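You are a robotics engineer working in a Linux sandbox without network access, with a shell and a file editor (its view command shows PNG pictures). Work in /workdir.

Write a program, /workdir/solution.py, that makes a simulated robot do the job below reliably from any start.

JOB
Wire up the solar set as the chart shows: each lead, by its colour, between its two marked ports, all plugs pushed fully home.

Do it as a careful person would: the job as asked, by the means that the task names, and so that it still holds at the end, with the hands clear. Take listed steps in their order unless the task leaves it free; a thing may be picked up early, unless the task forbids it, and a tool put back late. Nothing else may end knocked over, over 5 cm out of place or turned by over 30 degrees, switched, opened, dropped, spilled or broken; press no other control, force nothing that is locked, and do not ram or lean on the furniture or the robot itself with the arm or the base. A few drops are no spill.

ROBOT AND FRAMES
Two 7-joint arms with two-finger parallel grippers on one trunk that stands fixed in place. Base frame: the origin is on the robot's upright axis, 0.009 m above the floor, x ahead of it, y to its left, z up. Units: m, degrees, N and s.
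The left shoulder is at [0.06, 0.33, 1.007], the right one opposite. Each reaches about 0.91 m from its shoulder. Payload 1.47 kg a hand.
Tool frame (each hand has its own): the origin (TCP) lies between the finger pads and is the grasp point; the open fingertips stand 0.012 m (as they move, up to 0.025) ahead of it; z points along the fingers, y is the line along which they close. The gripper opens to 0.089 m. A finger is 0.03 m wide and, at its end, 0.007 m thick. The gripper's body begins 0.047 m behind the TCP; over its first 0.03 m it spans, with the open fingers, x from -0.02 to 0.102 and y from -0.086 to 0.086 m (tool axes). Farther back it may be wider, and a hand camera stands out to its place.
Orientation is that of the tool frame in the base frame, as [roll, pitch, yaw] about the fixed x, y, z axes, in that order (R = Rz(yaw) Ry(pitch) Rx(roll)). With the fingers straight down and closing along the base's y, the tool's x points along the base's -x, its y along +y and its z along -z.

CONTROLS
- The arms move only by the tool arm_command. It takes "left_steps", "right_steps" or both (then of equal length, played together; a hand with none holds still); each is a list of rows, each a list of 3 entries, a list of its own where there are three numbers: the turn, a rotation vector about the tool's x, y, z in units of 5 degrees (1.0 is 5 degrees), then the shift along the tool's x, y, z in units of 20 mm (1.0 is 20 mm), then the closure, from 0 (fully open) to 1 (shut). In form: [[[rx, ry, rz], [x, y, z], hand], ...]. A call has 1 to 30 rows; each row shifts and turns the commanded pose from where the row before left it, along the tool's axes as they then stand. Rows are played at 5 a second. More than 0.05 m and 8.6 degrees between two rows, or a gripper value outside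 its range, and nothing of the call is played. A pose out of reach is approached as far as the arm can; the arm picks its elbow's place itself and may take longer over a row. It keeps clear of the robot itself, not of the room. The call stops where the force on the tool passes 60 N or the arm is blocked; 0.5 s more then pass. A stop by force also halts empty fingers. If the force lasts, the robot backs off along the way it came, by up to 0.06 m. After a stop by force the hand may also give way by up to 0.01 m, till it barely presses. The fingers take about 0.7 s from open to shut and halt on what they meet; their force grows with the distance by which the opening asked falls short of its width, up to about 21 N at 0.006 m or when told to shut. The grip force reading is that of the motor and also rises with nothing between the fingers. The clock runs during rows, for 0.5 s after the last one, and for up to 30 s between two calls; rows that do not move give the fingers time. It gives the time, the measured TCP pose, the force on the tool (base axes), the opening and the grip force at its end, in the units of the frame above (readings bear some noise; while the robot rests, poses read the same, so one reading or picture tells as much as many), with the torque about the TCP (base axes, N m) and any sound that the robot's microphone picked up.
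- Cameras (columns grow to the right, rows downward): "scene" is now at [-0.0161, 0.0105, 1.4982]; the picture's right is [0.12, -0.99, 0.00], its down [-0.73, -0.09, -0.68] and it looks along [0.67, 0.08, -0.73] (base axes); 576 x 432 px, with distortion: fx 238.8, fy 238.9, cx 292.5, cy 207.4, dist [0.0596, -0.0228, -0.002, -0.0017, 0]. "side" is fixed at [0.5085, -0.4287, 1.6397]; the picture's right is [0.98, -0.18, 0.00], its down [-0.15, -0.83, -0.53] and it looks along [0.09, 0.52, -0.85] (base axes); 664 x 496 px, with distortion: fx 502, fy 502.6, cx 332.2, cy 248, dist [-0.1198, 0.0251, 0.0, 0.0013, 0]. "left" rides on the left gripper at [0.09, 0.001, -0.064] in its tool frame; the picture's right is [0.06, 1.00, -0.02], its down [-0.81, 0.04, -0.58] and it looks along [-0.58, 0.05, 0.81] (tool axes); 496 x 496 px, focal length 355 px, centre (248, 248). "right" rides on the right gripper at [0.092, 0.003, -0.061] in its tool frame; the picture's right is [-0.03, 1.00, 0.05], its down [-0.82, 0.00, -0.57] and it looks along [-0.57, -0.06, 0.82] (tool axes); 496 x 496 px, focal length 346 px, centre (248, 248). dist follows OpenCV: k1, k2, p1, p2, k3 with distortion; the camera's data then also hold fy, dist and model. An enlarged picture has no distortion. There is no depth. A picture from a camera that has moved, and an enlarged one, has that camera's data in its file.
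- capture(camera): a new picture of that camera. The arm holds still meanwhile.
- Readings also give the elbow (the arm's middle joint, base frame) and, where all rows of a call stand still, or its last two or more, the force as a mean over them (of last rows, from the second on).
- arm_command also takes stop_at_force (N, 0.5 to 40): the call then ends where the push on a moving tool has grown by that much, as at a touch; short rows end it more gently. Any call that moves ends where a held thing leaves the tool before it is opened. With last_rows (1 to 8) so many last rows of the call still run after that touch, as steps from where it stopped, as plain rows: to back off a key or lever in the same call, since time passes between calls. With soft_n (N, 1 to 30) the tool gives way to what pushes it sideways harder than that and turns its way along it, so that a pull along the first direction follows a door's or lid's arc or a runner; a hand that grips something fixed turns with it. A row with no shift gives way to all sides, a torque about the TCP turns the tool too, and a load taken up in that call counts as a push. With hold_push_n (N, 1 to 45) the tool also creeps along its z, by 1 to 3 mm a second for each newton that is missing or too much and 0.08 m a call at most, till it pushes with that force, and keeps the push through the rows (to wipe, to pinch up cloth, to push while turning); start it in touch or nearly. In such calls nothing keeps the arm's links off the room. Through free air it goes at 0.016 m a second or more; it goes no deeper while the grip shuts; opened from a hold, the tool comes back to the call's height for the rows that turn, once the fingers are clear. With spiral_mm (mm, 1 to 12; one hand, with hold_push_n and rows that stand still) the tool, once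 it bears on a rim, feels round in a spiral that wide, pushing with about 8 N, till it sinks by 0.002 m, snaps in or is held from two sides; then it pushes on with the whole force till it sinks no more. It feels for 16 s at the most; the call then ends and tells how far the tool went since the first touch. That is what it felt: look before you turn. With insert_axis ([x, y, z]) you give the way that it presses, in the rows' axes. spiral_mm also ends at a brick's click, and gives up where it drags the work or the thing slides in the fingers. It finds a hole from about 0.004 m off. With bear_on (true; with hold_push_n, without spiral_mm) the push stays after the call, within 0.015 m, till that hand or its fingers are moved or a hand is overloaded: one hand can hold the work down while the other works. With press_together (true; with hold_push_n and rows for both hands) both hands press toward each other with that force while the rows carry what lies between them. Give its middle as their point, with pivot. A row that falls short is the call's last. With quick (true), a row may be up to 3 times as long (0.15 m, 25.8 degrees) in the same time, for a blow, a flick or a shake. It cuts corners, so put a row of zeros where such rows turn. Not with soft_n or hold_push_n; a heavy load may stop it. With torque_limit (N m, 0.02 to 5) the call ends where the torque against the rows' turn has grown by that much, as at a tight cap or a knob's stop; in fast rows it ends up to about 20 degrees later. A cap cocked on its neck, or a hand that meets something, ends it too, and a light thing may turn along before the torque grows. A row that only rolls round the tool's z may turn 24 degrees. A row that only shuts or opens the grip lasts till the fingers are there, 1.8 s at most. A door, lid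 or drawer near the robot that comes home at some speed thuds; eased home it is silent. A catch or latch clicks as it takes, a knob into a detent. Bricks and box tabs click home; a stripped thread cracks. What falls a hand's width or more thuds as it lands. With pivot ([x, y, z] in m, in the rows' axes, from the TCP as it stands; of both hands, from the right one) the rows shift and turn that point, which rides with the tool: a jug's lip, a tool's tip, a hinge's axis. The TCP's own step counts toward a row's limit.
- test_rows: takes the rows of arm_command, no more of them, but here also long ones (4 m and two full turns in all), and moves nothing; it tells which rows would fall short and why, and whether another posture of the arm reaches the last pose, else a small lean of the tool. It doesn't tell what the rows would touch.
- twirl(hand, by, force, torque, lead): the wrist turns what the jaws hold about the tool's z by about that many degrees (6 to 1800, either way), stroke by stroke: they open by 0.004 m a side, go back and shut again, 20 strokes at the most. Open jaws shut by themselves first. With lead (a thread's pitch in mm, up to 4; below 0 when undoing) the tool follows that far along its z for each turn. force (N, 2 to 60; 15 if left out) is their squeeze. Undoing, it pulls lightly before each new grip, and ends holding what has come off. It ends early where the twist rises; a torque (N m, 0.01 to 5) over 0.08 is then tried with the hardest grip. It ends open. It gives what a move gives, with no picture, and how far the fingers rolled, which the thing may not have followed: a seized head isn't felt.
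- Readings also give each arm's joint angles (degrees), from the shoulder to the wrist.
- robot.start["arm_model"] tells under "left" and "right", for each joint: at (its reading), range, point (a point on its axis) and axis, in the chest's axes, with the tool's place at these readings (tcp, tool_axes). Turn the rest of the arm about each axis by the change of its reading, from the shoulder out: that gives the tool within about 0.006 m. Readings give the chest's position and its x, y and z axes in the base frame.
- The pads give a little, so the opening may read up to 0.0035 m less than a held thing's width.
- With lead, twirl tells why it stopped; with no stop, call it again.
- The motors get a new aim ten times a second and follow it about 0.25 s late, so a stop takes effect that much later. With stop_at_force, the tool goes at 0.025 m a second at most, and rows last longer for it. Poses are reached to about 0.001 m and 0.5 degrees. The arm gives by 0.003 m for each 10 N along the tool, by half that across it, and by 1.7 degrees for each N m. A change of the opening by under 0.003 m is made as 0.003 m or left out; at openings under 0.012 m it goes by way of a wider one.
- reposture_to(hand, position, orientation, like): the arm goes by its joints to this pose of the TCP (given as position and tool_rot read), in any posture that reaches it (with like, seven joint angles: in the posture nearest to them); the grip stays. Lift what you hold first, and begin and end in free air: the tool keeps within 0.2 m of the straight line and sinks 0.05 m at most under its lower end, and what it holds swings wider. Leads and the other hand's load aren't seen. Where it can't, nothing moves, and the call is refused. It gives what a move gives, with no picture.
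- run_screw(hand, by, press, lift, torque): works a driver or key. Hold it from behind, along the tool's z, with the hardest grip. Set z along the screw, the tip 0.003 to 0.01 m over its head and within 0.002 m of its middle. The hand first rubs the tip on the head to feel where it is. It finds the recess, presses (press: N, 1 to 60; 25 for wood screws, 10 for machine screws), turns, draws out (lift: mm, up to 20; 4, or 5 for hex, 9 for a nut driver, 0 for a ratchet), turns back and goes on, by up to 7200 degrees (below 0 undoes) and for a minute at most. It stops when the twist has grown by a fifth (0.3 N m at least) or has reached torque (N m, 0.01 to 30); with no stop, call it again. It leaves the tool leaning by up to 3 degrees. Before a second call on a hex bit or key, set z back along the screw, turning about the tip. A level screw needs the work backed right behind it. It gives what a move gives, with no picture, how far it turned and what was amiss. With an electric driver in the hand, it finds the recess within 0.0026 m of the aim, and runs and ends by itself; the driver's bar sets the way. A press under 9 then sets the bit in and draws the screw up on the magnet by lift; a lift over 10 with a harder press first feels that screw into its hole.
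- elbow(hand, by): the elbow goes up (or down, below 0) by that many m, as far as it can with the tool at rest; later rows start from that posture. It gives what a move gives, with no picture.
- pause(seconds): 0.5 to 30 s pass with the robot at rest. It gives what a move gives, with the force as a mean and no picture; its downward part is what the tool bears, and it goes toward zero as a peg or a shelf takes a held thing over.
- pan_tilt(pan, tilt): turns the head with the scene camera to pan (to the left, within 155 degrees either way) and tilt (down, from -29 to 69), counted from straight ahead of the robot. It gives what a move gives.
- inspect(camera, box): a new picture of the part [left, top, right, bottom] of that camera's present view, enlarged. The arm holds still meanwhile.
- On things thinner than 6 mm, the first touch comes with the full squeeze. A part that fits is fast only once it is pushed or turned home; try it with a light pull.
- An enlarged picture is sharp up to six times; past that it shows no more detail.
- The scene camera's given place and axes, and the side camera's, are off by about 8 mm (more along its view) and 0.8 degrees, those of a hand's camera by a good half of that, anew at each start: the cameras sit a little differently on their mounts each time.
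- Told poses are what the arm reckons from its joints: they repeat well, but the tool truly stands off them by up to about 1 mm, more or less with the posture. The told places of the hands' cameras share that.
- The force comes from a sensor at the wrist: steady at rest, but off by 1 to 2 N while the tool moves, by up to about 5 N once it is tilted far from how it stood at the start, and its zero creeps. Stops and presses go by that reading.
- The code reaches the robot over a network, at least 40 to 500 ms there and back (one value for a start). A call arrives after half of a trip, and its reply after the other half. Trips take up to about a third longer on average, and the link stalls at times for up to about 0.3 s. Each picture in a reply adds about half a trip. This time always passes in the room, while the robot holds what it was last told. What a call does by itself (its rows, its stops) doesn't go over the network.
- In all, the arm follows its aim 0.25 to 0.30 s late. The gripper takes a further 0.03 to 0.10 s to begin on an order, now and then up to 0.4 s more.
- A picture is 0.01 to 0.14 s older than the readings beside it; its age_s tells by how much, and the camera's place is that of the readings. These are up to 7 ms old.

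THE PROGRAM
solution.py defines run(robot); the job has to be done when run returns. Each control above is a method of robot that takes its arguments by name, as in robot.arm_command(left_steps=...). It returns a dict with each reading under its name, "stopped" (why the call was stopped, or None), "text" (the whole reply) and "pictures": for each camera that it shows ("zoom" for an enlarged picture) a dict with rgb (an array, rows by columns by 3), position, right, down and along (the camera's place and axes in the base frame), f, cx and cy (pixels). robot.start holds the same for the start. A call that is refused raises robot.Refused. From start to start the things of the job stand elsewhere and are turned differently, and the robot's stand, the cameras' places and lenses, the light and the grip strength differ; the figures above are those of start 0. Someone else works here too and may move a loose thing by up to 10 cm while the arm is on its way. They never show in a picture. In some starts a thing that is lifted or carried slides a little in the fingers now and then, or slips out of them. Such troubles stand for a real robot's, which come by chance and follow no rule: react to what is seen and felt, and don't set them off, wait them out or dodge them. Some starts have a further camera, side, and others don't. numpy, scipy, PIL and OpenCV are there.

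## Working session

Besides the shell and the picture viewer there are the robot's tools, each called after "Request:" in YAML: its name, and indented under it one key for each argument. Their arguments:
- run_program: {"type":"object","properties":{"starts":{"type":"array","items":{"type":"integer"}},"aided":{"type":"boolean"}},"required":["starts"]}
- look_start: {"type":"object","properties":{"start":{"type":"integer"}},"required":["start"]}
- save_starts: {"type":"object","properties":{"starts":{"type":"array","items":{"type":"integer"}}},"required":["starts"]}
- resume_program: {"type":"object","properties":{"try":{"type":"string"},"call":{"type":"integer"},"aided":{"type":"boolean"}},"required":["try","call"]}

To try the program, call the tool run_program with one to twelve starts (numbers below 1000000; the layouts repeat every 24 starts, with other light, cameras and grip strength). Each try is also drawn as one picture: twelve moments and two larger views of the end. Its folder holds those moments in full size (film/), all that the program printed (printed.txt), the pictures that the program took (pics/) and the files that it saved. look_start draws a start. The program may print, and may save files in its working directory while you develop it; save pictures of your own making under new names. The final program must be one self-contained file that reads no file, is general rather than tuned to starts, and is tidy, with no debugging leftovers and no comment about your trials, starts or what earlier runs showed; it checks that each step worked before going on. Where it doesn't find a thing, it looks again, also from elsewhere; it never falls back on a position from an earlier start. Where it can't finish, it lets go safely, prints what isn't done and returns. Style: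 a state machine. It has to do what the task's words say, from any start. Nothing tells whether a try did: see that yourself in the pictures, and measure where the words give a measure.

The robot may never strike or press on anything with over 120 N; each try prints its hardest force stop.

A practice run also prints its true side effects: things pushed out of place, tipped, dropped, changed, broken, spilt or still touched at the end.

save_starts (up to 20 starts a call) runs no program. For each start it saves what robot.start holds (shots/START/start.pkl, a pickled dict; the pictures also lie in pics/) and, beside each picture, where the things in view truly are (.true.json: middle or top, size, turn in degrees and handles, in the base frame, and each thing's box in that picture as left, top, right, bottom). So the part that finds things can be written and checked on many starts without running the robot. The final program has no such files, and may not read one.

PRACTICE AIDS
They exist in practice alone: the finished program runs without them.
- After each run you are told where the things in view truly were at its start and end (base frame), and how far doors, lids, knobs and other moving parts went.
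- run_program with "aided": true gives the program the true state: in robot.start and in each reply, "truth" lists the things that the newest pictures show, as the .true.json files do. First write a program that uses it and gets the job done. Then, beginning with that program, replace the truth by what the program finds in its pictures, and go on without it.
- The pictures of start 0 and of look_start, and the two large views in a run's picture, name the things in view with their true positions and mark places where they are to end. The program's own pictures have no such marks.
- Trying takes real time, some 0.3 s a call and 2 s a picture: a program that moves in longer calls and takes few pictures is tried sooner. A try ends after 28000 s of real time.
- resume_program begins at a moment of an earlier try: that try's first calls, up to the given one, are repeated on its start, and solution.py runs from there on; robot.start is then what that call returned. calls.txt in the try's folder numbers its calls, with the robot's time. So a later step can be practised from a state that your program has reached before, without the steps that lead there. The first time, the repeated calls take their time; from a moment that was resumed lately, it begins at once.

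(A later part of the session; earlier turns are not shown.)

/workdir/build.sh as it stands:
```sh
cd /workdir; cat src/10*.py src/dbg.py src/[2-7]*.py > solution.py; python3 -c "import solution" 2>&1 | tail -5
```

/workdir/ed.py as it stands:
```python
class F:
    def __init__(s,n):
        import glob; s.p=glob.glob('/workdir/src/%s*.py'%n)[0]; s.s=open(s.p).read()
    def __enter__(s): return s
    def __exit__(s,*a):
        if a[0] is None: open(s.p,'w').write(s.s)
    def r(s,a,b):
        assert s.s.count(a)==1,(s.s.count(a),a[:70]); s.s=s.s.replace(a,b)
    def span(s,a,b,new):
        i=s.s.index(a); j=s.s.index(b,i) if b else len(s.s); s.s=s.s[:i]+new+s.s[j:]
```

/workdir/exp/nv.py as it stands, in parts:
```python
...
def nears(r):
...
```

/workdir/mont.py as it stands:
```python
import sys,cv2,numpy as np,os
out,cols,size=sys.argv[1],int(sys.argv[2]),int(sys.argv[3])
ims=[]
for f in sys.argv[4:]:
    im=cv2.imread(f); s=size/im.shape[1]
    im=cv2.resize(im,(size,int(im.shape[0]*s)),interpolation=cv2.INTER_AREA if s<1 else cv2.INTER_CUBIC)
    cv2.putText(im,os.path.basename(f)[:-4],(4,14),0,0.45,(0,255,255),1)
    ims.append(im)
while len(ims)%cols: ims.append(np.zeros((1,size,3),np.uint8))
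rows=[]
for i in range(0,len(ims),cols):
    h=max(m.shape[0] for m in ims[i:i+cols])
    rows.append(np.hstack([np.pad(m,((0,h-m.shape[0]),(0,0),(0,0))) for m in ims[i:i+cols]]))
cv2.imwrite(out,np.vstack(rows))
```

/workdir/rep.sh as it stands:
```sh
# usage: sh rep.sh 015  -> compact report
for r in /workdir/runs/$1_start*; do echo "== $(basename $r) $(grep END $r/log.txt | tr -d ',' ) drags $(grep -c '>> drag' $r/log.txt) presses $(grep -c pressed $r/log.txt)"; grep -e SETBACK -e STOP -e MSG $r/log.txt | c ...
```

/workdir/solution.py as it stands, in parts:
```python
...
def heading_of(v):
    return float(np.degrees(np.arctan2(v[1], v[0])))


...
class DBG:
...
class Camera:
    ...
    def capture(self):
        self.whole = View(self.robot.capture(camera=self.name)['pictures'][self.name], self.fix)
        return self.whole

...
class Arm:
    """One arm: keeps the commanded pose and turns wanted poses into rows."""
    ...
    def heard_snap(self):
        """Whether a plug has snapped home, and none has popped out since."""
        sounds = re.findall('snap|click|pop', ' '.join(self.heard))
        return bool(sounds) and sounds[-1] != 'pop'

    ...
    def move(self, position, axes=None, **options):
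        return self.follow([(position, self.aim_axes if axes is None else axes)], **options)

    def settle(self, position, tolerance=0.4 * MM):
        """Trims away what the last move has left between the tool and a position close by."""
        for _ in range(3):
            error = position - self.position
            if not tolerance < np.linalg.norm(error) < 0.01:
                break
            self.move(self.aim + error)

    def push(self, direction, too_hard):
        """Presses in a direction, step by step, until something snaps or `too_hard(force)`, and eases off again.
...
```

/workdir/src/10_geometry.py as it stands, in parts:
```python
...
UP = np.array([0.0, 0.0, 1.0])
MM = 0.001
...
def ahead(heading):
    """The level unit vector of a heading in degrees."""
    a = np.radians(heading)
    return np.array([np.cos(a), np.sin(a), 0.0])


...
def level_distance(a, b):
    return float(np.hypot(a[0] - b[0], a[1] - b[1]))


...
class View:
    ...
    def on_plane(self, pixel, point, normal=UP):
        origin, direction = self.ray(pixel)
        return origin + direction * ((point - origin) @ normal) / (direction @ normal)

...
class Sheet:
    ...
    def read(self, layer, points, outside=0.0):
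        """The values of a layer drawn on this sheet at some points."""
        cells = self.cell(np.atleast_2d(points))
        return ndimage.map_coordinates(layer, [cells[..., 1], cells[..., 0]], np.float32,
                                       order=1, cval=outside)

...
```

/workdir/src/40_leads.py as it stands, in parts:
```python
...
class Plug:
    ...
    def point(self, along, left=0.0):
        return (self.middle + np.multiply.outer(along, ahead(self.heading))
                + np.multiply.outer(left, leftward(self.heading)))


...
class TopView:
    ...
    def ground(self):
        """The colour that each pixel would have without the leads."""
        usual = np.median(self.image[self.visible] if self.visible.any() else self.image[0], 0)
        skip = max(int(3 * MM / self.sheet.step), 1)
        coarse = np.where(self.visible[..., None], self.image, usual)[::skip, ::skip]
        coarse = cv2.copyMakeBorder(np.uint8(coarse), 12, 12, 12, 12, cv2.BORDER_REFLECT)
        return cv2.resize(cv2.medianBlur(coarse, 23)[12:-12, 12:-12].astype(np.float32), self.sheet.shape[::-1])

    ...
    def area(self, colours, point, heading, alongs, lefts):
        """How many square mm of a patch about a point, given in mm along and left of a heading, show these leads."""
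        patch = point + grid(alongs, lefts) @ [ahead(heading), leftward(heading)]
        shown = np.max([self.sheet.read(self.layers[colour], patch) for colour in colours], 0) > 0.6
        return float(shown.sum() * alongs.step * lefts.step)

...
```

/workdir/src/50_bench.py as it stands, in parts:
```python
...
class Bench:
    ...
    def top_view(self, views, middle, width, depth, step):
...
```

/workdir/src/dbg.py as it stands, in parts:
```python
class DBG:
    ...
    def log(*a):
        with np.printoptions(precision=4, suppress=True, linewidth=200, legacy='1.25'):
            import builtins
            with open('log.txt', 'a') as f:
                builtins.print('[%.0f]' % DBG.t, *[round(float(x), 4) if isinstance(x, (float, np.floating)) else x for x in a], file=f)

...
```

Request:
run_program:
  starts: [0,5,13,18]
  aided: true

```text
start 0: the program ran to its end; ended at 1362 s after 968 calls; force stops 0; side effects: none; picture: runs/017_start0/film.png
truly, at the start (base frame, m): yellow lead middle [0.524, 0.368, 0.734]; yellow plug middle [0.499, 0.51, 0.737], turned 11.0 degrees; yellow plug middle [0.54, 0.229, 0.737], turned -158.0 degrees; red lead middle [0.588, 0.33, 0.734]; red plug middle [0.567, 0.467, 0.737], turned -13.0 degrees; red plug middle [0.631, 0.2, 0.737], turned -139.0 degrees; blue lead middle [0.551, 0.073, 0.734]; blue plug middle [0.498, 0.351, 0.737], turned 9.0 degrees; blue plug middle [0.565, -0.209, 0.737], turned -177.0 degrees; green lead middle [0.613, -0.033, 0.734]; green plug middle [0.636, 0.163, 0.737], turned -4.0 degrees; green plug middle [0.651, -0.215, 0.737], turned -144.0 degrees; black lead middle [0.673, -0.096, 0.734]; black plug middle [0.681, 0.043, 0.736], turned -22.0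 degrees; black plug middle [0.68, -0.237, 0.736], turned -172.0 degrees
truly, at the end (base frame, m): yellow lead middle [0.569, 0.423, 0.76]; yellow plug middle [0.629, 0.488, 0.769], turned -84.0 degrees; yellow plug middle [0.645, 0.348, 0.77], turned -84.0 degrees; red lead middle [0.583, 0.243, 0.756]; red plug middle [0.652, 0.291, 0.77], turned -83.0 degrees; red plug middle [0.665, 0.195, 0.769], turned -83.0 degrees; blue lead middle [0.593, -0.068, 0.746]; blue plug middle [0.671, 0.145, 0.769], turned -83.0 degrees; blue plug middle [0.72, -0.261, 0.769], turned -84.0 degrees; green lead middle [0.609, -0.039, 0.749]; green plug middle [0.677, 0.096, 0.769], turned -83.0 degrees; green plug middle [0.707, -0.152, 0.769], turned -84.0 degrees; black lead middle [0.616, -0.029, 0.76]; black plug middle [0.683, 0.047, 0.769], turned -83.0 degrees; black plug middle [0.69, -0.054, 0.771], turned -83.0 degrees

start 5: the program ran to its end; ended at 996 s after 867 calls; force stops 0; side effects: none; picture: runs/017_start5/film.png
truly, at the start (base frame, m): yellow lead middle [0.746, -0.104, 0.737]; yellow plug middle [0.853, -0.006, 0.738], turned -48.0 degrees; yellow plug middle [0.644, -0.207, 0.739], turned 137.0 degrees; red lead middle [0.702, -0.158, 0.738]; red plug middle [0.766, -0.03, 0.738], turned -21.0 degrees; red plug middle [0.641, -0.285, 0.738], turned 143.0 degrees; blue lead middle [0.602, -0.326, 0.735]; blue plug middle [0.679, -0.076, 0.738], turned -39.0 degrees; blue plug middle [0.493, -0.57, 0.738], turned 132.0 degrees; green lead middle [0.403, -0.485, 0.735]; green plug middle [0.553, -0.367, 0.738], turned -61.0 degrees; green plug middle [0.34, -0.659, 0.738], turned 179.0 degrees; black lead middle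 [0.406, -0.564, 0.735]; black plug middle [0.486, -0.456, 0.736], turned -51.0 degrees; black plug middle [0.437, -0.682, 0.737], turned -139.0 degrees
truly, at the end (base frame, m): yellow lead middle [0.737, -0.113, 0.759]; yellow plug middle [0.837, -0.093, 0.77], turned -124.0 degrees; yellow plug middle [0.753, -0.208, 0.769], turned -125.0 degrees; red lead middle [0.631, -0.257, 0.758]; red plug middle [0.722, -0.254, 0.769], turned -124.0 degrees; red plug middle [0.667, -0.337, 0.769], turned -125.0 degrees; blue lead middle [0.583, -0.385, 0.747]; blue plug middle [0.639, -0.377, 0.77], turned -125.0 degrees; blue plug middle [0.494, -0.573, 0.738], turned 140.0 degrees; green lead middle [0.469, -0.472, 0.756]; green plug middle [0.612, -0.417, 0.769], turned -124.0 degrees; green plug middle [0.467, -0.622, 0.769], turned -125.0 degrees; black lead middle [0.483, -0.454, 0.759]; black plug middle [0.584, -0.456, 0.769], turned -125.0 degrees; black plug middle [0.517, -0.534, 0.775], turned -126.0 degrees
Not done: the blue lead is not home in CABIN FAN POWER.

start 13: the program ran to its end; ended at 1433 s after 1258 calls; force stops 1, the hardest at 60 N; side effects: none; picture: runs/017_start13/film.png
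truly, at the start (base frame, m): yellow lead middle [0.657, 0.239, 0.734]; yellow plug middle [0.737, 0.347, 0.737], turned -61.0 degrees; yellow plug middle [0.636, 0.106, 0.736], turned -173.0 degrees; red lead middle [0.68, 0.134, 0.734]; red plug middle [0.718, 0.268, 0.736], turned -30.0 degrees; red plug middle [0.7, -0.006, 0.736], turned -158.0 degrees; blue lead middle [0.589, -0.076, 0.735]; blue plug middle [0.591, 0.202, 0.736], turned -7.0 degrees; blue plug middle [0.528, -0.343, 0.736], turned 157.0 degrees; green lead middle [0.588, -0.17, 0.734]; green plug middle [0.627, 0.019, 0.737], turned -37.0 degrees; green plug middle [0.58, -0.362, 0.736], turned 170.0 degrees; black lead middle [0.638, -0.247, 0.733]; black plug middle [0.693, -0.113, 0.735], turned -23.0 degrees; black plug middle [0.627, -0.384, 0.735], turned -167.0 degrees
truly, at the end (base frame, m): yellow lead middle [0.668, 0.29, 0.758]; yellow plug middle [0.748, 0.357, 0.768], turned -97.0 degrees; yellow plug middle [0.729, 0.216, 0.768], turned -97.0 degrees; red lead middle [0.642, 0.125, 0.758]; red plug middle [0.722, 0.161, 0.768], turned -96.0 degrees; red plug middle [0.713, 0.062, 0.768], turned -97.0 degrees; blue lead middle [0.581, -0.176, 0.745]; blue plug middle [0.707, 0.014, 0.768], turned -97.0 degrees; blue plug middle [0.657, -0.392, 0.767], turned -97.0 degrees; green lead middle [0.619, -0.14, 0.752]; green plug middle [0.701, -0.034, 0.768], turned -97.0 degrees; green plug middle [0.67, -0.283, 0.768], turned -98.0 degrees; black lead middle [0.613, -0.121, 0.753]; black plug middle [0.694, -0.083, 0.768], turned -95.0 degrees; black plug middle [0.679, -0.185, 0.768], turned -91.0 degrees
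Not done: the black lead is not home in HOUSE BATTERY USB.
Not done: the black lead is not home in WEATHER RADIO POWER.

start 18: the program ran to its end; ended at 1351 s after 1074 calls; force stops 0; side effects: none; picture: runs/017_start18/film.png
truly, at the start (base frame, m): yellow lead middle [0.607, -0.201, 0.751]; yellow plug middle [0.715, -0.103, 0.753], turned -46.0 degrees; yellow plug middle [0.489, -0.284, 0.753], turned 119.0 degrees; red lead middle [0.629, -0.256, 0.751]; red plug middle [0.744, -0.198, 0.753], turned -30.0 degrees; red plug middle [0.5, -0.31, 0.753], turned 123.0 degrees; blue lead middle [0.462, -0.492, 0.75]; blue plug middle [0.659, -0.285, 0.753], turned -44.0 degrees; blue plug middle [0.263, -0.697, 0.753], turned 136.0 degrees; green lead middle [0.288, -0.488, 0.75]; green plug middle [0.414, -0.334, 0.753], turned -48.0 degrees; green plug middle [0.141, -0.621, 0.753], turned 121.0 degrees; black lead middle [0.398, -0.52, 0.75]; black plug middle [0.498, -0.409, 0.752], turned -35.0 degrees; black plug middle [0.285, -0.616, 0.752], turned 128.0 degrees
truly, at the end (base frame, m): yellow lead middle [0.654, -0.206, 0.779]; yellow plug middle [0.754, -0.207, 0.786], turned -134.0 degrees; yellow plug middle [0.656, -0.309, 0.786], turned -134.0 degrees; red lead middle [0.536, -0.33, 0.768]; red plug middle [0.616, -0.352, 0.786], turned -132.0 degrees; red plug middle [0.551, -0.422, 0.786], turned -131.0 degrees; blue lead middle [0.303, -0.537, 0.763]; blue plug middle [0.517, -0.459, 0.786], turned -133.0 degrees; blue plug middle [0.236, -0.757, 0.786], turned -134.0 degrees; green lead middle [0.333, -0.532, 0.766]; green plug middle [0.483, -0.495, 0.786], turned -133.0 degrees; green plug middle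 [0.312, -0.677, 0.786], turned -134.0 degrees; black lead middle [0.353, -0.517, 0.778]; black plug middle [0.449, -0.532, 0.786], turned -134.0 degrees; black plug middle [0.378, -0.603, 0.786], turned -133.0 degrees
```

```bash
cd /workdir; sh rep.sh 017 150 16
```

```text
== 017_start0 [1360] END [1 6 1 1 1 2 1 4 1 4] [1 1 1 1 1 1 1 1 1 1] 42.1131 drags 6 presses 0
[526] SETBACK there is no room beside the black plug
[692] SETBACK there is no room beside the yellow plug
[768] SETBACK the yellow plug does not sit well in the fingers
[810] SETBACK the yellow plug does not sit well in the fingers
[853] SETBACK the yellow plug does not sit well in the fingers
[960] SETBACK there is no room beside the blue plug
[996] SETBACK the fingers did not come down on the table
== 017_start13 [1433] END [1 4 1 2 1 1 12 12 1 1] [1 1 1 1 1 1 0 0 1 1] 71.0455 drags 24 presses 2
[588] MSG left ['stopped in row 3 (left hand): the force on the tool passed its limit at 60 N (the readings are from after the stop); the commanded po
[588] STOP {} [0.6956 0.0642 0.7907] [-0.9  1.1  1.5] stopped in row 3 (left hand): the force on the tool passed its limit a
[742] SETBACK there is no room beside the yellow plug
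[904] SETBACK the yellow plug does not go home in CHARGE CONTROLLER SOLAR
[910] STOP {'stop_at_force': 5} [0.6747 0.2221 0.7682] [0.5 0.6 1.5] stopped in row 2 (left hand): the force on the tool changed by as much
[1034] STOP {'stop_at_force': 5} [ 0.6708 -0.0809  0.7956] [0.6 0.7 1.4] stopped in row 1 (left hand): the force on the tool changed by as much
[1034] SETBACK the fingers did not come down on the table
[1049] SETBACK the black lead cannot be taken where it was seen
[1077] STOP {'stop_at_force': 7} [ 0.6471 -0.0784  0.7717] [ 2.1  1.6 -2.9] stopped in row 3 (left hand): the force on the tool changed by as much
[1077] SETBACK the black lead did not come along
[1104] STOP {'stop_at_force': 5} [ 0.6746 -0.0826  0.7845] [ 2.8 -1.3  1.3] stopped in row 1 (left hand): the force on the tool changed by as much
[1104] SETBACK the fingers did not come down on the table
[1127] STOP {'stop_at_force': 5} [ 0.6731 -0.0792  0.7968] [0.8 0.8 2.4] stopped in row 1 (left hand): the force on the tool changed by as much
[1127] SETBACK the fingers did not come down on the table
[1156] STOP {'stop_at_force': 7} [ 0.6564 -0.1831  0.7599] [-3.4  0.7  2.7] stopped in row 1 (right hand): the force on the tool changed by as muc
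[1156] SETBACK the black lead did not come along
== 017_start18 [1350] END [1 1 2 1 9 1 3 5 1 2] [1 1 1 1 1 1 1 1 1 1] 44.9279 drags 9 presses 0
[829] SETBACK there is no room beside the black plug
[858] SETBACK the fingers did not come down on the table
[896] STOP {'stop_at_force': 8} [ 0.5218 -0.3731  0.7781] [-0.5  1.  -0.1] stopped in row 1 (right hand): the force on the tool changed by as muc
[896] SETBACK the blue plug did not come along
[927] SETBACK the fingers did not come down on the table
[1001] STOP {'stop_at_force': 8} [ 0.4461 -0.339   0.7773] [ 0.   0.5 -0.1] stopped in row 1 (right hand): the force on the tool changed by as muc
[1001] SETBACK the blue plug did not come along
[1065] SETBACK the fingers did not come down on the table
[1172] STOP {'stop_at_force': 8} [ 0.4499 -0.3368  0.7772] [0.1 0.8 0. ] stopped in row 1 (right hand): the force on the tool changed by as muc
[1172] SETBACK the blue plug did not come along
[1245] STOP {'stop_at_force': 8} [ 0.4344 -0.3642  0.7771] [ 0.1  0.7 -0.4] stopped in row 1 (right hand): the force on the tool changed by as muc
[1245] SETBACK the blue plug did not come along
== 017_start5 [996] END [5 2 6 2 1 1 1 2 1 0] [1 1 1 1 1 1 1 1 1 0] 44.9163 drags 7 presses 0
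[347] SETBACK there is no room beside the yellow plug
[384] SETBACK the red plug does not sit well in the fingers
[393] MSG right ['right hand out of reach, approached as far as the arm can: row 8 (row 8: the arm is stretched; short by 0.009 m and 0.0 degrees)'] [
[518] SETBACK there is no room beside the red plug
[671] SETBACK there is no room beside the red plug
[733] SETBACK there is no room beside the yellow plug
```

```bash
cd /workdir; cat > seg.sh <<'E'
# usage: sh seg.sh 017_start0 t0 t1 [width]
awk -F'[][]' -v a=$2 -v b=$3 '$2+0>=a && $2+0<=b' /workdir/runs/$1/log.txt | grep -v -e '>> [cnmsrp]' -e adjust | cut -c1-${4:-140}
E
sh seg.sh 017_start0 740 770; echo; sh seg.sh 017_start13 575 596;  sh seg.sh 017_start13 790 904 | grep -v choose; grep -e 'gap' runs/017_start13/log.txt | grep -e USB -e RADIO; echo; sh seg.sh 017_start18 975 1002; echo; grep choose runs/017_start5/log.txt | sed -n '2p;$p' | cut -c1-600; sh seg.sh 017_start5 378 394
```

```text
[759] touch 0.1878 0.7318 [-0.3  0.2  0.2] True
[766] width 0.0122 0.013 0.0271 1.0 [0.4 0.1 0.1] 1.0 0.0 True
[766] TRUE shut [-7.1 -0.4 -0.5] yaw 0 tilt 90 [0.012, 0.011, 0.045]
[768] hold 6.5316 0.0122
[768] SETBACK the yellow plug does not sit well in the fingers

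[588] MSG left ['stopped in row 3 (left hand): the force on the tool passed its limit at 60 N (the readings are from after the stop); the co
[588] STOP {} [0.6956 0.0642 0.7907] [-0.9  1.1  1.5] stopped in row 3 (left hand): the force on the tool passed its limit a
[589] push [-5.6  2.2  1.9] ['heard: snap']
[590] pushed -1.8389 ['heard: snap']
[595] TRUE left [-12.2   0.2   0.3] yaw -0 tilt 91 
[798] touch -0.1877 0.731 [0.9 0.5 1.5] True
[804] width 0.0119 0.0124 0.0261 1.0 [0.9 0.4 1. ] 1.0 0.0 True
[804] TRUE shut [-8.4  0.4 -0.8] yaw 1 tilt 90 [0.012, 0.011, 0.043]
[805] hold 4.3455 0.0119
[811] TRUE carried [-12.8  -0.9  -1. ] yaw -0 tilt 90 
[812] hold -0.0075 0.0119
[828] push [-45.    4.8   7.4] []
[830] pushed -0.3233 []
[832] hold -2.918 0.0119
[836] TRUE left [-16.5   0.3  -2.5] yaw -1 tilt 99 
[840] gap CHARGE CONTROLLER SOLAR True 3.3952 False
[848] boot 0.0031 [0.2 0.9 1.6]
[857] push [-46.9   4.3   8.4] []
[860] pressed [ 2.2212  0.4186 -4.6365] []
[868] gap CHARGE CONTROLLER SOLAR True 3.3722 False
[877] boot 0.0031 [0.4 1.  1.5]
[885] push [-46.3   4.2  10.2] []
[887] pressed [ 0.7916  0.1718 -2.6858] []
[896] gap CHARGE CONTROLLER SOLAR True 3.3098 False
[904] boot 0.0119 [0.4 1.3 1.7]
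[904] SETBACK the yellow plug does not go home in CHARGE CONTROLLER SOLAR
[364] gap HOUSE BATTERY USB True 0.202 True
[414] gap WEATHER RADIO POWER True 0.8007 True
[1006] gap HOUSE BATTERY USB False -0.0854 False
[1008] gap WEATHER RADIO POWER False -0.065 False

[978] pic 46
[978] choose [('blue', 'FAN', 'r', 'T', 3.5), ('black', 'POWER', 'r', 10, 5.7), ('black', 'POWER', 'r', 12, 7.3), ('black', 'POWER', 'r', 16
[978] >> take_plug ('HOUSE BATTERY FAN', 'right')
[996] touch -0.1123 0.7478 [-0.1  0.5  0. ] True
[998] width 0.0124 0.0125 0.0267 1.0 [-0.5  0.8  0.3] 0.0 0.0 False
[998] TRUE shut [-13.2   0.2   0.4] yaw -0 tilt 90 [0.013, 0.012, 0.045]
[999] hold 0.0579 0.0124
[1001] STOP {'stop_at_force': 8} [ 0.4461 -0.339   0.7773] [ 0.   0.5 -0.1] stopped in row 1 (right hand): the force on the tool changed by 
[1001] SETBACK the blue plug did not come along

[72] choose [('yellow', 'SOLAR', 'r', 2, -1.0), ('yellow', 'SOLAR', 'r', 10, 0.3), ('yellow', 'SOLAR', 'r', 44, 6.9), ('yellow', 'OUT', 'r', 'T', 3.7), ('red', 'CHARGE', 'r', 'T', 5.6), ('red', 'BATTERY', 'r', 'T', 3.6), ('blue', 'FAN', 'r', 'T', 4.7), ('green', 'POWER', 'r', 'T', 4.6), ('green', 'LAMP', 'r', 'T', 3.5), ('black', 'POWER', 'r', 12, -1.6), ('black', 'POWER', 'r', 14, -1.2), ('black', 'POWER', 'r', 10, -1.2), ('black', 'USB', 'r', 'T', 3.5)]
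[996] choose []
[383] width 0.0124 0.0123 0.0258 1.0 [-1.   2.4  0.8] 3.7905 0.0 True
[383] TRUE shut [-6.  -1.6  0. ] yaw -5 tilt 89 [0.012, 0.011, 0.043]
[384] hold 7.7232 0.0124
[384] SETBACK the red plug does not sit well in the fingers
[393] MSG right ['right hand out of reach, approached as far as the arm can: row 8 (row 8: the arm is stretched; short by 0.009 m and 0.0 de
```

```bash
cd /workdir; cat > pics.py <<'E'
# usage: python3 pics.py 017_start0 t0 t1 [kind] -> file names of debug pictures between two surveys' times
import sys,re,glob
r,a,b=sys.argv[1],float(sys.argv[2]),float(sys.argv[3]); k=sys.argv[4] if len(sys.argv)>4 else ''
P=[(float(m[1]),int(m[2])) for m in re.finditer(r'\[(\d+)\] pic (\d+)',open(f'/workdir/runs/{r}/log.txt').read())]
lo=max([n for t,n in P if t<=a],default=1); hi=min([n for t,n in P if t>=b],default=999)
print(' '.join(f for f in sorted(glob.glob(f'/workdir/runs/{r}/d*{k}.jpg')) if lo<=int(f.split('/d')[-1][:3])<=hi))
E
python3 mont.py /tmp/m.png 2 750 $(python3 pics.py 017_start13 790 800 survey) $(python3 pics.py 017_start5 80 80 survey | cut -d' ' -f1) $(python3 pics.py 017_start5 990 990 survey | cut -d' ' -f2)  $(python3 pics.py 017_start18 980 990 survey); python3 mont.py /tmp/m2.png 6 250 $(python3 pics.py 017_start13 790 800 near | cut -d' ' -f1,2) $(python3 pics.py 017_start13 1006 1006 near | tr ' ' '\n' | tail -4 | head -2) $(python3 pics.py 017_start0 750 750 near) $(python3 pics.py 017_start18 980 990 near); grep -e '^\[9[78].\] test' -e '^\[88.\] test' runs/017_start18/log.txt | cut -c1-200
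```

```text
(no output)
```

View /tmp/m.png

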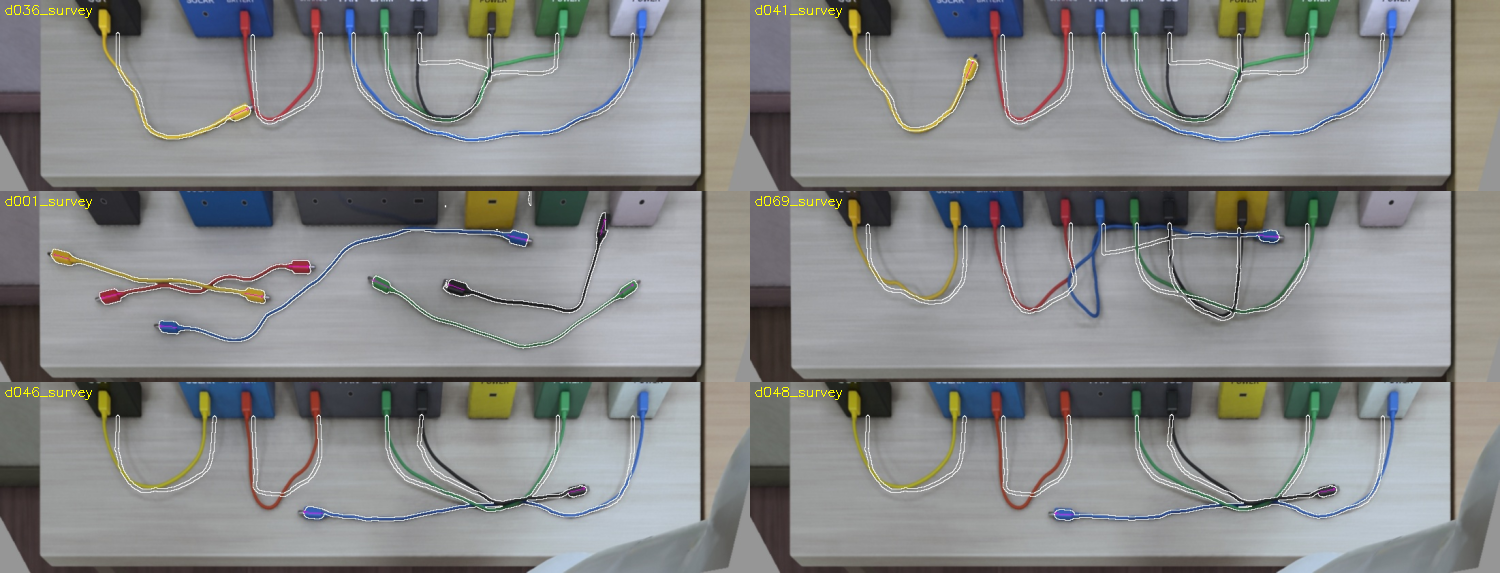

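View /tmp/m2.png

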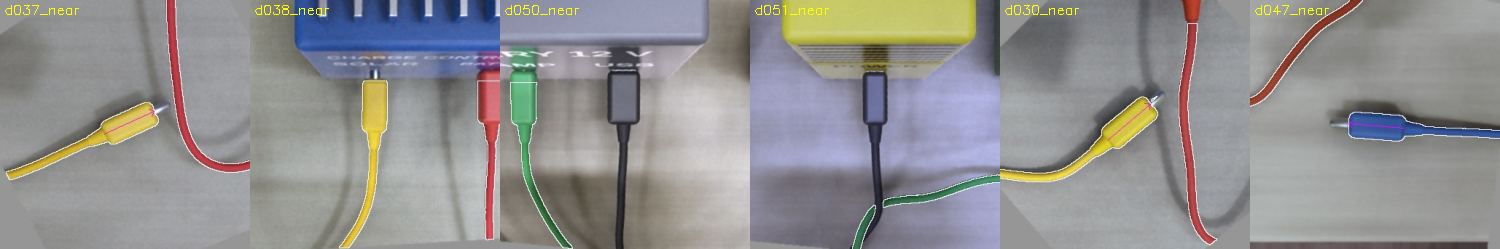

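```bash
cd /workdir; cat > forces.sh <<'E'
for r in /workdir/runs/$1_start*; do echo -n "$(basename $r): "; python3 - $r <<'P'
import sys,re
cur='';out=[]
for l in open(sys.argv[1]+'/log.txt'):
    if '>> take_plug' in l: cur=l.split("'")[1].split()[1][:3]+l.split("'")[1].split()[-1][:1]
    m=re.search(r'\] push \[(.*?)\] (.*)',l)
    if m: out.append('%s %.0f%s'%(cur,sum(float(x)**2 for x in m[1].split())**.5,'' if 'snap' in m[2] else '!'))
print(', '.join(out))
P
done
E
sh forces.sh 017; sh seg.sh 017_start13 555 580; grep -e ' 5[78][0-9]\.' runs/017_start13/calls.txt | awk '{printf "%s:%s ",$1,$2}'; cat > exp/n2.py <<'E'
from nv import *
for r in sorted(glob.glob('/workdir/runs/01[57]*')):
    out=[]
    for f,b,v,c in nears(r):
        c=v.on_plane(v.size/2,UP*(b.table+0.04))
        for p in b.ports[6:8]:
            if level_distance(c,p.point-ahead(b.heading)*0.027)<0.011:
                tv=b.top_view([v],c,0.12,0.12,0.35*MM); g=tv.image.mean(-1)
                pl=Plug('black',c,b.heading,1,0)
                rd=lambda a,l: np.median(tv.sheet.read(g,pl.point(np.array(a)*MM,np.array(l)*MM)))
                out.append('%.2f/%.2f/%d'%(rd([-4,-6,-8,-10],[0]*4)/min(rd([-4,-6,-8,-10],[s]*4) for s in (7,-7)),rd([-4,-6,-8,-10],[0]*4)/tv.ground().mean(-1)[171,171],tv.area(['black'],c,b.heading,range(-2,14),range(-4,5))))
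    print(r[-10:],*out[:12])
E
cd exp; python3 n2.py 2>&1 | tail
```

```text
017_start0: BATU 20, BATC 20, LANP 25, BATL 22, PANO 20, CONB 20, CONS 25!, CONS 24, BATF 23, RADP 21, FANP 21
017_start13: BATL 26, LANP 34, BATU 23, RADP 18, FANP 30, BATF 26, BATC 6, PANO 35, CONB 34, CONS 46!, CONS 48!, CONS 48!, CONS 25
017_start18: BATL 19, BATU 47!, LANP 24, BATU 15, FANP 12, CONB 11, PANO 17, CONS 16, BATC 21, RADP 23!, RADP 34, BATF 15
017_start5: BATU 12, LANP 13, BATL 12, CONS 16, BATC 11, BATF 11, RADP 9, PANO 12, CONB 11
[563] touch -0.3123 0.7309 [0.8 0.4 2.3] True
[565] width 0.0119 0.0121 0.0257 1.0 [0.8 0.6 1.9] 0.0 0.0 False
[565] TRUE shut [-12.6  -0.1  -0.7] yaw -0 tilt 90 [0.012, 0.011, 0.043]
[566] hold 0.0087 0.0119
[572] TRUE carried [-12.4  -0.8  -0.3] yaw -0 tilt 90 
[574] hold 0.0091 0.0119
501:572.4 502:572.4 503:573.5 504:573.6 505:576.0 506:576.9 507:577.7 508:578.5 509:580.3 510:581.4 511:582.4 512:583.4 513:584.6 514:585.8 515:587.1 516:588.4 517:589.2 015_start0 1.02/0.98/39 0.45/0.38/140 3.70/1.16/76 1.24/1.01/92
15_start13
15_start18 2.68/1.12/0 0.38/0.37/144 0.99/0.97/0 0.41/0.39/1 0.82/0.46/144 0.50/0.39/0
015_start5 0.35/0.33/138 0.35/0.32/139 0.44/0.33/144
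017_start0 0.23/0.25/141 0.44/0.46/77 0.43/0.38/139 0.32/0.34/143
17_start13 1.08/1.03/116 0.75/0.65/116 2.69/1.00/94 0.32/0.30/119 1.00/0.99/37 0.49/0.46/139 0.43/0.42/77 0.44/0.44/24 0.43/0.43/0 0.69/0.60/104 0.31/0.29/125
17_start18 0.39/0.39/140 0.41/0.37/143 1.03/1.16/41 0.40/0.40/140 0.41/0.37/143
017_start5 0.32/0.32/141 0.29/0.32/141 0.35/0.34/137 0.31/0.32/142
```

```bash
cd /workdir; python3 - <<'E'
from ed import F
with F('20') as f:
    f.span("    def push(self","    def set_opening",'''    def push(self, direction, enough):
        """Presses in a direction, step by step, until something snaps or `enough(force)`, and eases off again.

        The first steps let a plug find its socket; the later ones make up for the arm's giving way sideways.
        Gives the place that the tool got to."""
        unloaded, axes, line = self.force, self.axes, None
        self.heard.clear()
        going = self.move(self.aim + direction * 8 * MM, stride=1.5 * MM)
        for _ in range(14):
            force, snapped = (unloaded - self.force) @ direction, self.heard_snap()
            DBG.step(self, direction, unloaded)  # DBG
            if not going or enough(force):
                break
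            if line is None and force > 7:
                line = self.position
            drift = np.zeros(3) if line is None else np.cross(direction, np.cross(self.position - line, direction))
            going = self.move(self.aim + direction * (3 if force < 28 and not snapped else 1.8) * MM - 0.8 * drift,
                              self.aim_axes @ self.axes.T @ axes, stride=1.6 * MM)
            if snapped:
                break
        reached = self.position
        DBG.log('push', self.force - unloaded, self.heard)  # DBG
        self.move(reached + direction * 0.5 * MM, axes, stride=3 * MM)
        return reached

''')
with F('dbg') as f:
    f.r("    @staticmethod\n    def save(",'''    @staticmethod
    def step(arm, d, f0):
        B = np.array([d, np.cross(UP, d), UP])
        with open('steps.txt', 'a') as f:
            print('[%.0f]' % DBG.t, (B @ arm.position * 1000).round(1), (B @ (arm.aim - arm.position) * 1000).round(1), (B @ (arm.force - f0)).round(0), arm.heard, file=f)

    @staticmethod
    def save(''')
E
sh build.sh; cat >> solution.py <<'E'

def run(robot):
    robot.start['pictures']=robot.capture(camera='left')['pictures']
    arm=Arm(robot,'left'); arm.closure=1.0
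    h=-6.9; h=heading_of(arm.axes[:,2]); d=ahead(h); axes=arm.axes
    p0=arm.position.copy()
    def T(tag):
        t=robot.capture(camera='left')['truth']; t=t if isinstance(t,list) else t['things']
        t=min([x for x in t if 'plug' in x['name']],key=lambda x:np.linalg.norm(x['centre']-arm.position))
        B=np.array([d,np.cross(UP,d),UP])
        print(tag,(B@(t['centre']-arm.position)*1000).round(0),t['yaw'],t['tilt'],file=open('steps.txt','a'))
    for off in (0,1.5,-1.5):
        arm.move(p0+UP*off*MM,axes,stride=0.003); arm.settle(p0+UP*off*MM); T('before')
        arm.push(d,lambda f:f>44); T('after')
        arm.move(p0-d*0.004,axes,stride=0.002)
E
```

```text
(no output)
```

Request:
resume_program:
  try: "017_start13"
  call: 508
  aided: true

```text
start 13: the program ran to its end; ended at 640 s after 56 calls; force stops 0; side effects: red lead b is still touched; picture: runs/018_start13/film.png
truly, at the start (base frame, m): yellow lead middle [0.657, 0.239, 0.734]; yellow plug middle [0.737, 0.347, 0.737], turned -61.0 degrees; yellow plug middle [0.636, 0.106, 0.736], turned -173.0 degrees; red lead middle [0.68, 0.134, 0.734]; red plug middle [0.718, 0.268, 0.736], turned -30.0 degrees; red plug middle [0.7, -0.006, 0.736], turned -158.0 degrees; blue lead middle [0.589, -0.076, 0.735]; blue plug middle [0.591, 0.202, 0.736], turned -7.0 degrees; blue plug middle [0.528, -0.343, 0.736], turned 157.0 degrees; green lead middle [0.588, -0.17, 0.734]; green plug middle [0.627, 0.019, 0.737], turned -37.0 degrees; green plug middle [0.58, -0.362, 0.736], turned 170.0 degrees; black lead middle [0.638, -0.247, 0.733]; black plug middle [0.693, -0.113, 0.735], turned -23.0 degrees; black plug middle [0.627, -0.384, 0.735], turned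 -167.0 degrees
truly, at the end (base frame, m): yellow lead middle [0.656, 0.241, 0.734]; yellow plug middle [0.736, 0.349, 0.736], turned -64.0 degrees; yellow plug middle [0.636, 0.106, 0.736], turned -174.0 degrees; red lead middle [0.639, 0.158, 0.746]; red plug middle [0.697, 0.275, 0.736], turned -43.0 degrees; red plug middle [0.694, 0.064, 0.769], turned -97.0 degrees; blue lead middle [0.581, -0.176, 0.745]; blue plug middle [0.707, 0.014, 0.768], turned -97.0 degrees; blue plug middle [0.657, -0.392, 0.767], turned -97.0 degrees; green lead middle [0.618, -0.14, 0.752]; green plug middle [0.701, -0.034, 0.768], turned -96.0 degrees; green plug middle [0.67, -0.283, 0.768], turned -98.0 degrees; black lead middle [0.612, -0.12, 0.755]; black plug middle [0.696, -0.082, 0.768], turned -97.0 degrees; black plug middle [0.68, -0.183, 0.767], turned -97.0 degrees
```

```bash
cd /workdir; cat runs/018*/steps.txt
```

```text
before [ 19.  -0. -22.] -97.0 90
[585] [673.8 143.9 790. ] [3.8 0.1 1.3] [-7.  1.  1.] []
[586] [673.9 143.8 790.1] [6.6 0.2 1.2] [-13.   2.   4.] []
[587] [673.9 143.7 790.1] [9.6 0.3 1.2] [-23.   5.   7.] []
[588] [673.8 143.9 789.9] [12.8  0.2  1.4] [-29.   6.   9.] []
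[589] [673.9 143.6 789.8] [14.4  0.4  1.7] [-31.   7.  10.] []
[590] [674.  143.5 789.8] [16.2  0.7  1.9] [-34.   7.  10.] []
[592] [674.5 143.1 789.6] [17.5  1.3  2.3] [-38.   8.  11.] []
[592] [674.6 143.  789.1] [19.1  2.   3.2] [-42.   8.  11.] []
[594] [683.1 144.7 788.9] [12.5  1.   4.2] [-28.   6.   6.] ['heard: snap']
after [ 18.   0. -22.] -97.0 92
before [ 18.  -0. -22.] -97.0 92
[603] [674.8 143.8 791.9] [2.5 0.3 1.1] [-4.  0.  0.] []
[604] [676.  143.9 790.6] [4.3 0.2 2.4] [-8.  1.  0.] []
[606] [677.7 144.6 789.6] [ 5.7 -0.5  3.4] [-11.   3.  -0.] []
[607] [678.4 144.1 789.6] [ 7.9 -0.6  4.2] [-16.   4.   1.] []
[608] [679.  144.6 789.4] [10.4 -1.3  5.2] [-20.   6.   1.] []
[609] [683.3 144.5 789.4] [ 9.1 -1.8  6.2] [-18.   5.  -1.] ['heard: snap']
after [ 18.   0. -22.] -97.0 92
before [ 17.   0. -22.] -97.0 91
[620] [675.7 144.1 788.8] [2.  0.2 0.4] [-3.  1.  0.] []
[621] [676.  144.  788.8] [4.7 0.4 0.4] [-9.  2.  2.] []
[622] [675.9 143.8 788.6] [7.8 0.5 0.6] [-16.   4.   5.] []
[623] [676.1 144.2 788.8] [10.6  0.2  0.6] [-25.   6.   8.] []
[624] [676.2 143.9 788.8] [13.5  0.4  0.6] [-31.   7.   9.] []
[625] [676.1 143.6 788.1] [15.5  0.7  1.3] [-33.   8.   9.] []
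[626] [676.3 143.4 787.7] [17.   1.2  2.2] [-36.   8.   9.] []
[627] [681.1 144.2 787.3] [14.   0.9  3.5] [-28.   7.   7.] []
[628] [681.3 144.1 787.5] [15.6  0.8  4.5] [-32.   7.   6.] []
[629] [681.6 144.3 787.7] [17.1  0.5  5.3] [-34.   8.   7.] []
[630] [682.2 144.1 787.5] [18.3  0.5  6.4] [-35.   9.   6.] []
[632] [682.6 143.9 787.5] [19.8  0.5  7.5] [-38.   9.   6.] []
[633] [682.6 144.1 787.5] [21.5  0.3  8.5] [-41.  10.   6.] []
[634] [683.5 144.3 787.8] [22.4 -0.   9.2] [-43.  11.   5.] ['heard: snap']
after [ 16.   0. -22.] -96.0 95
```

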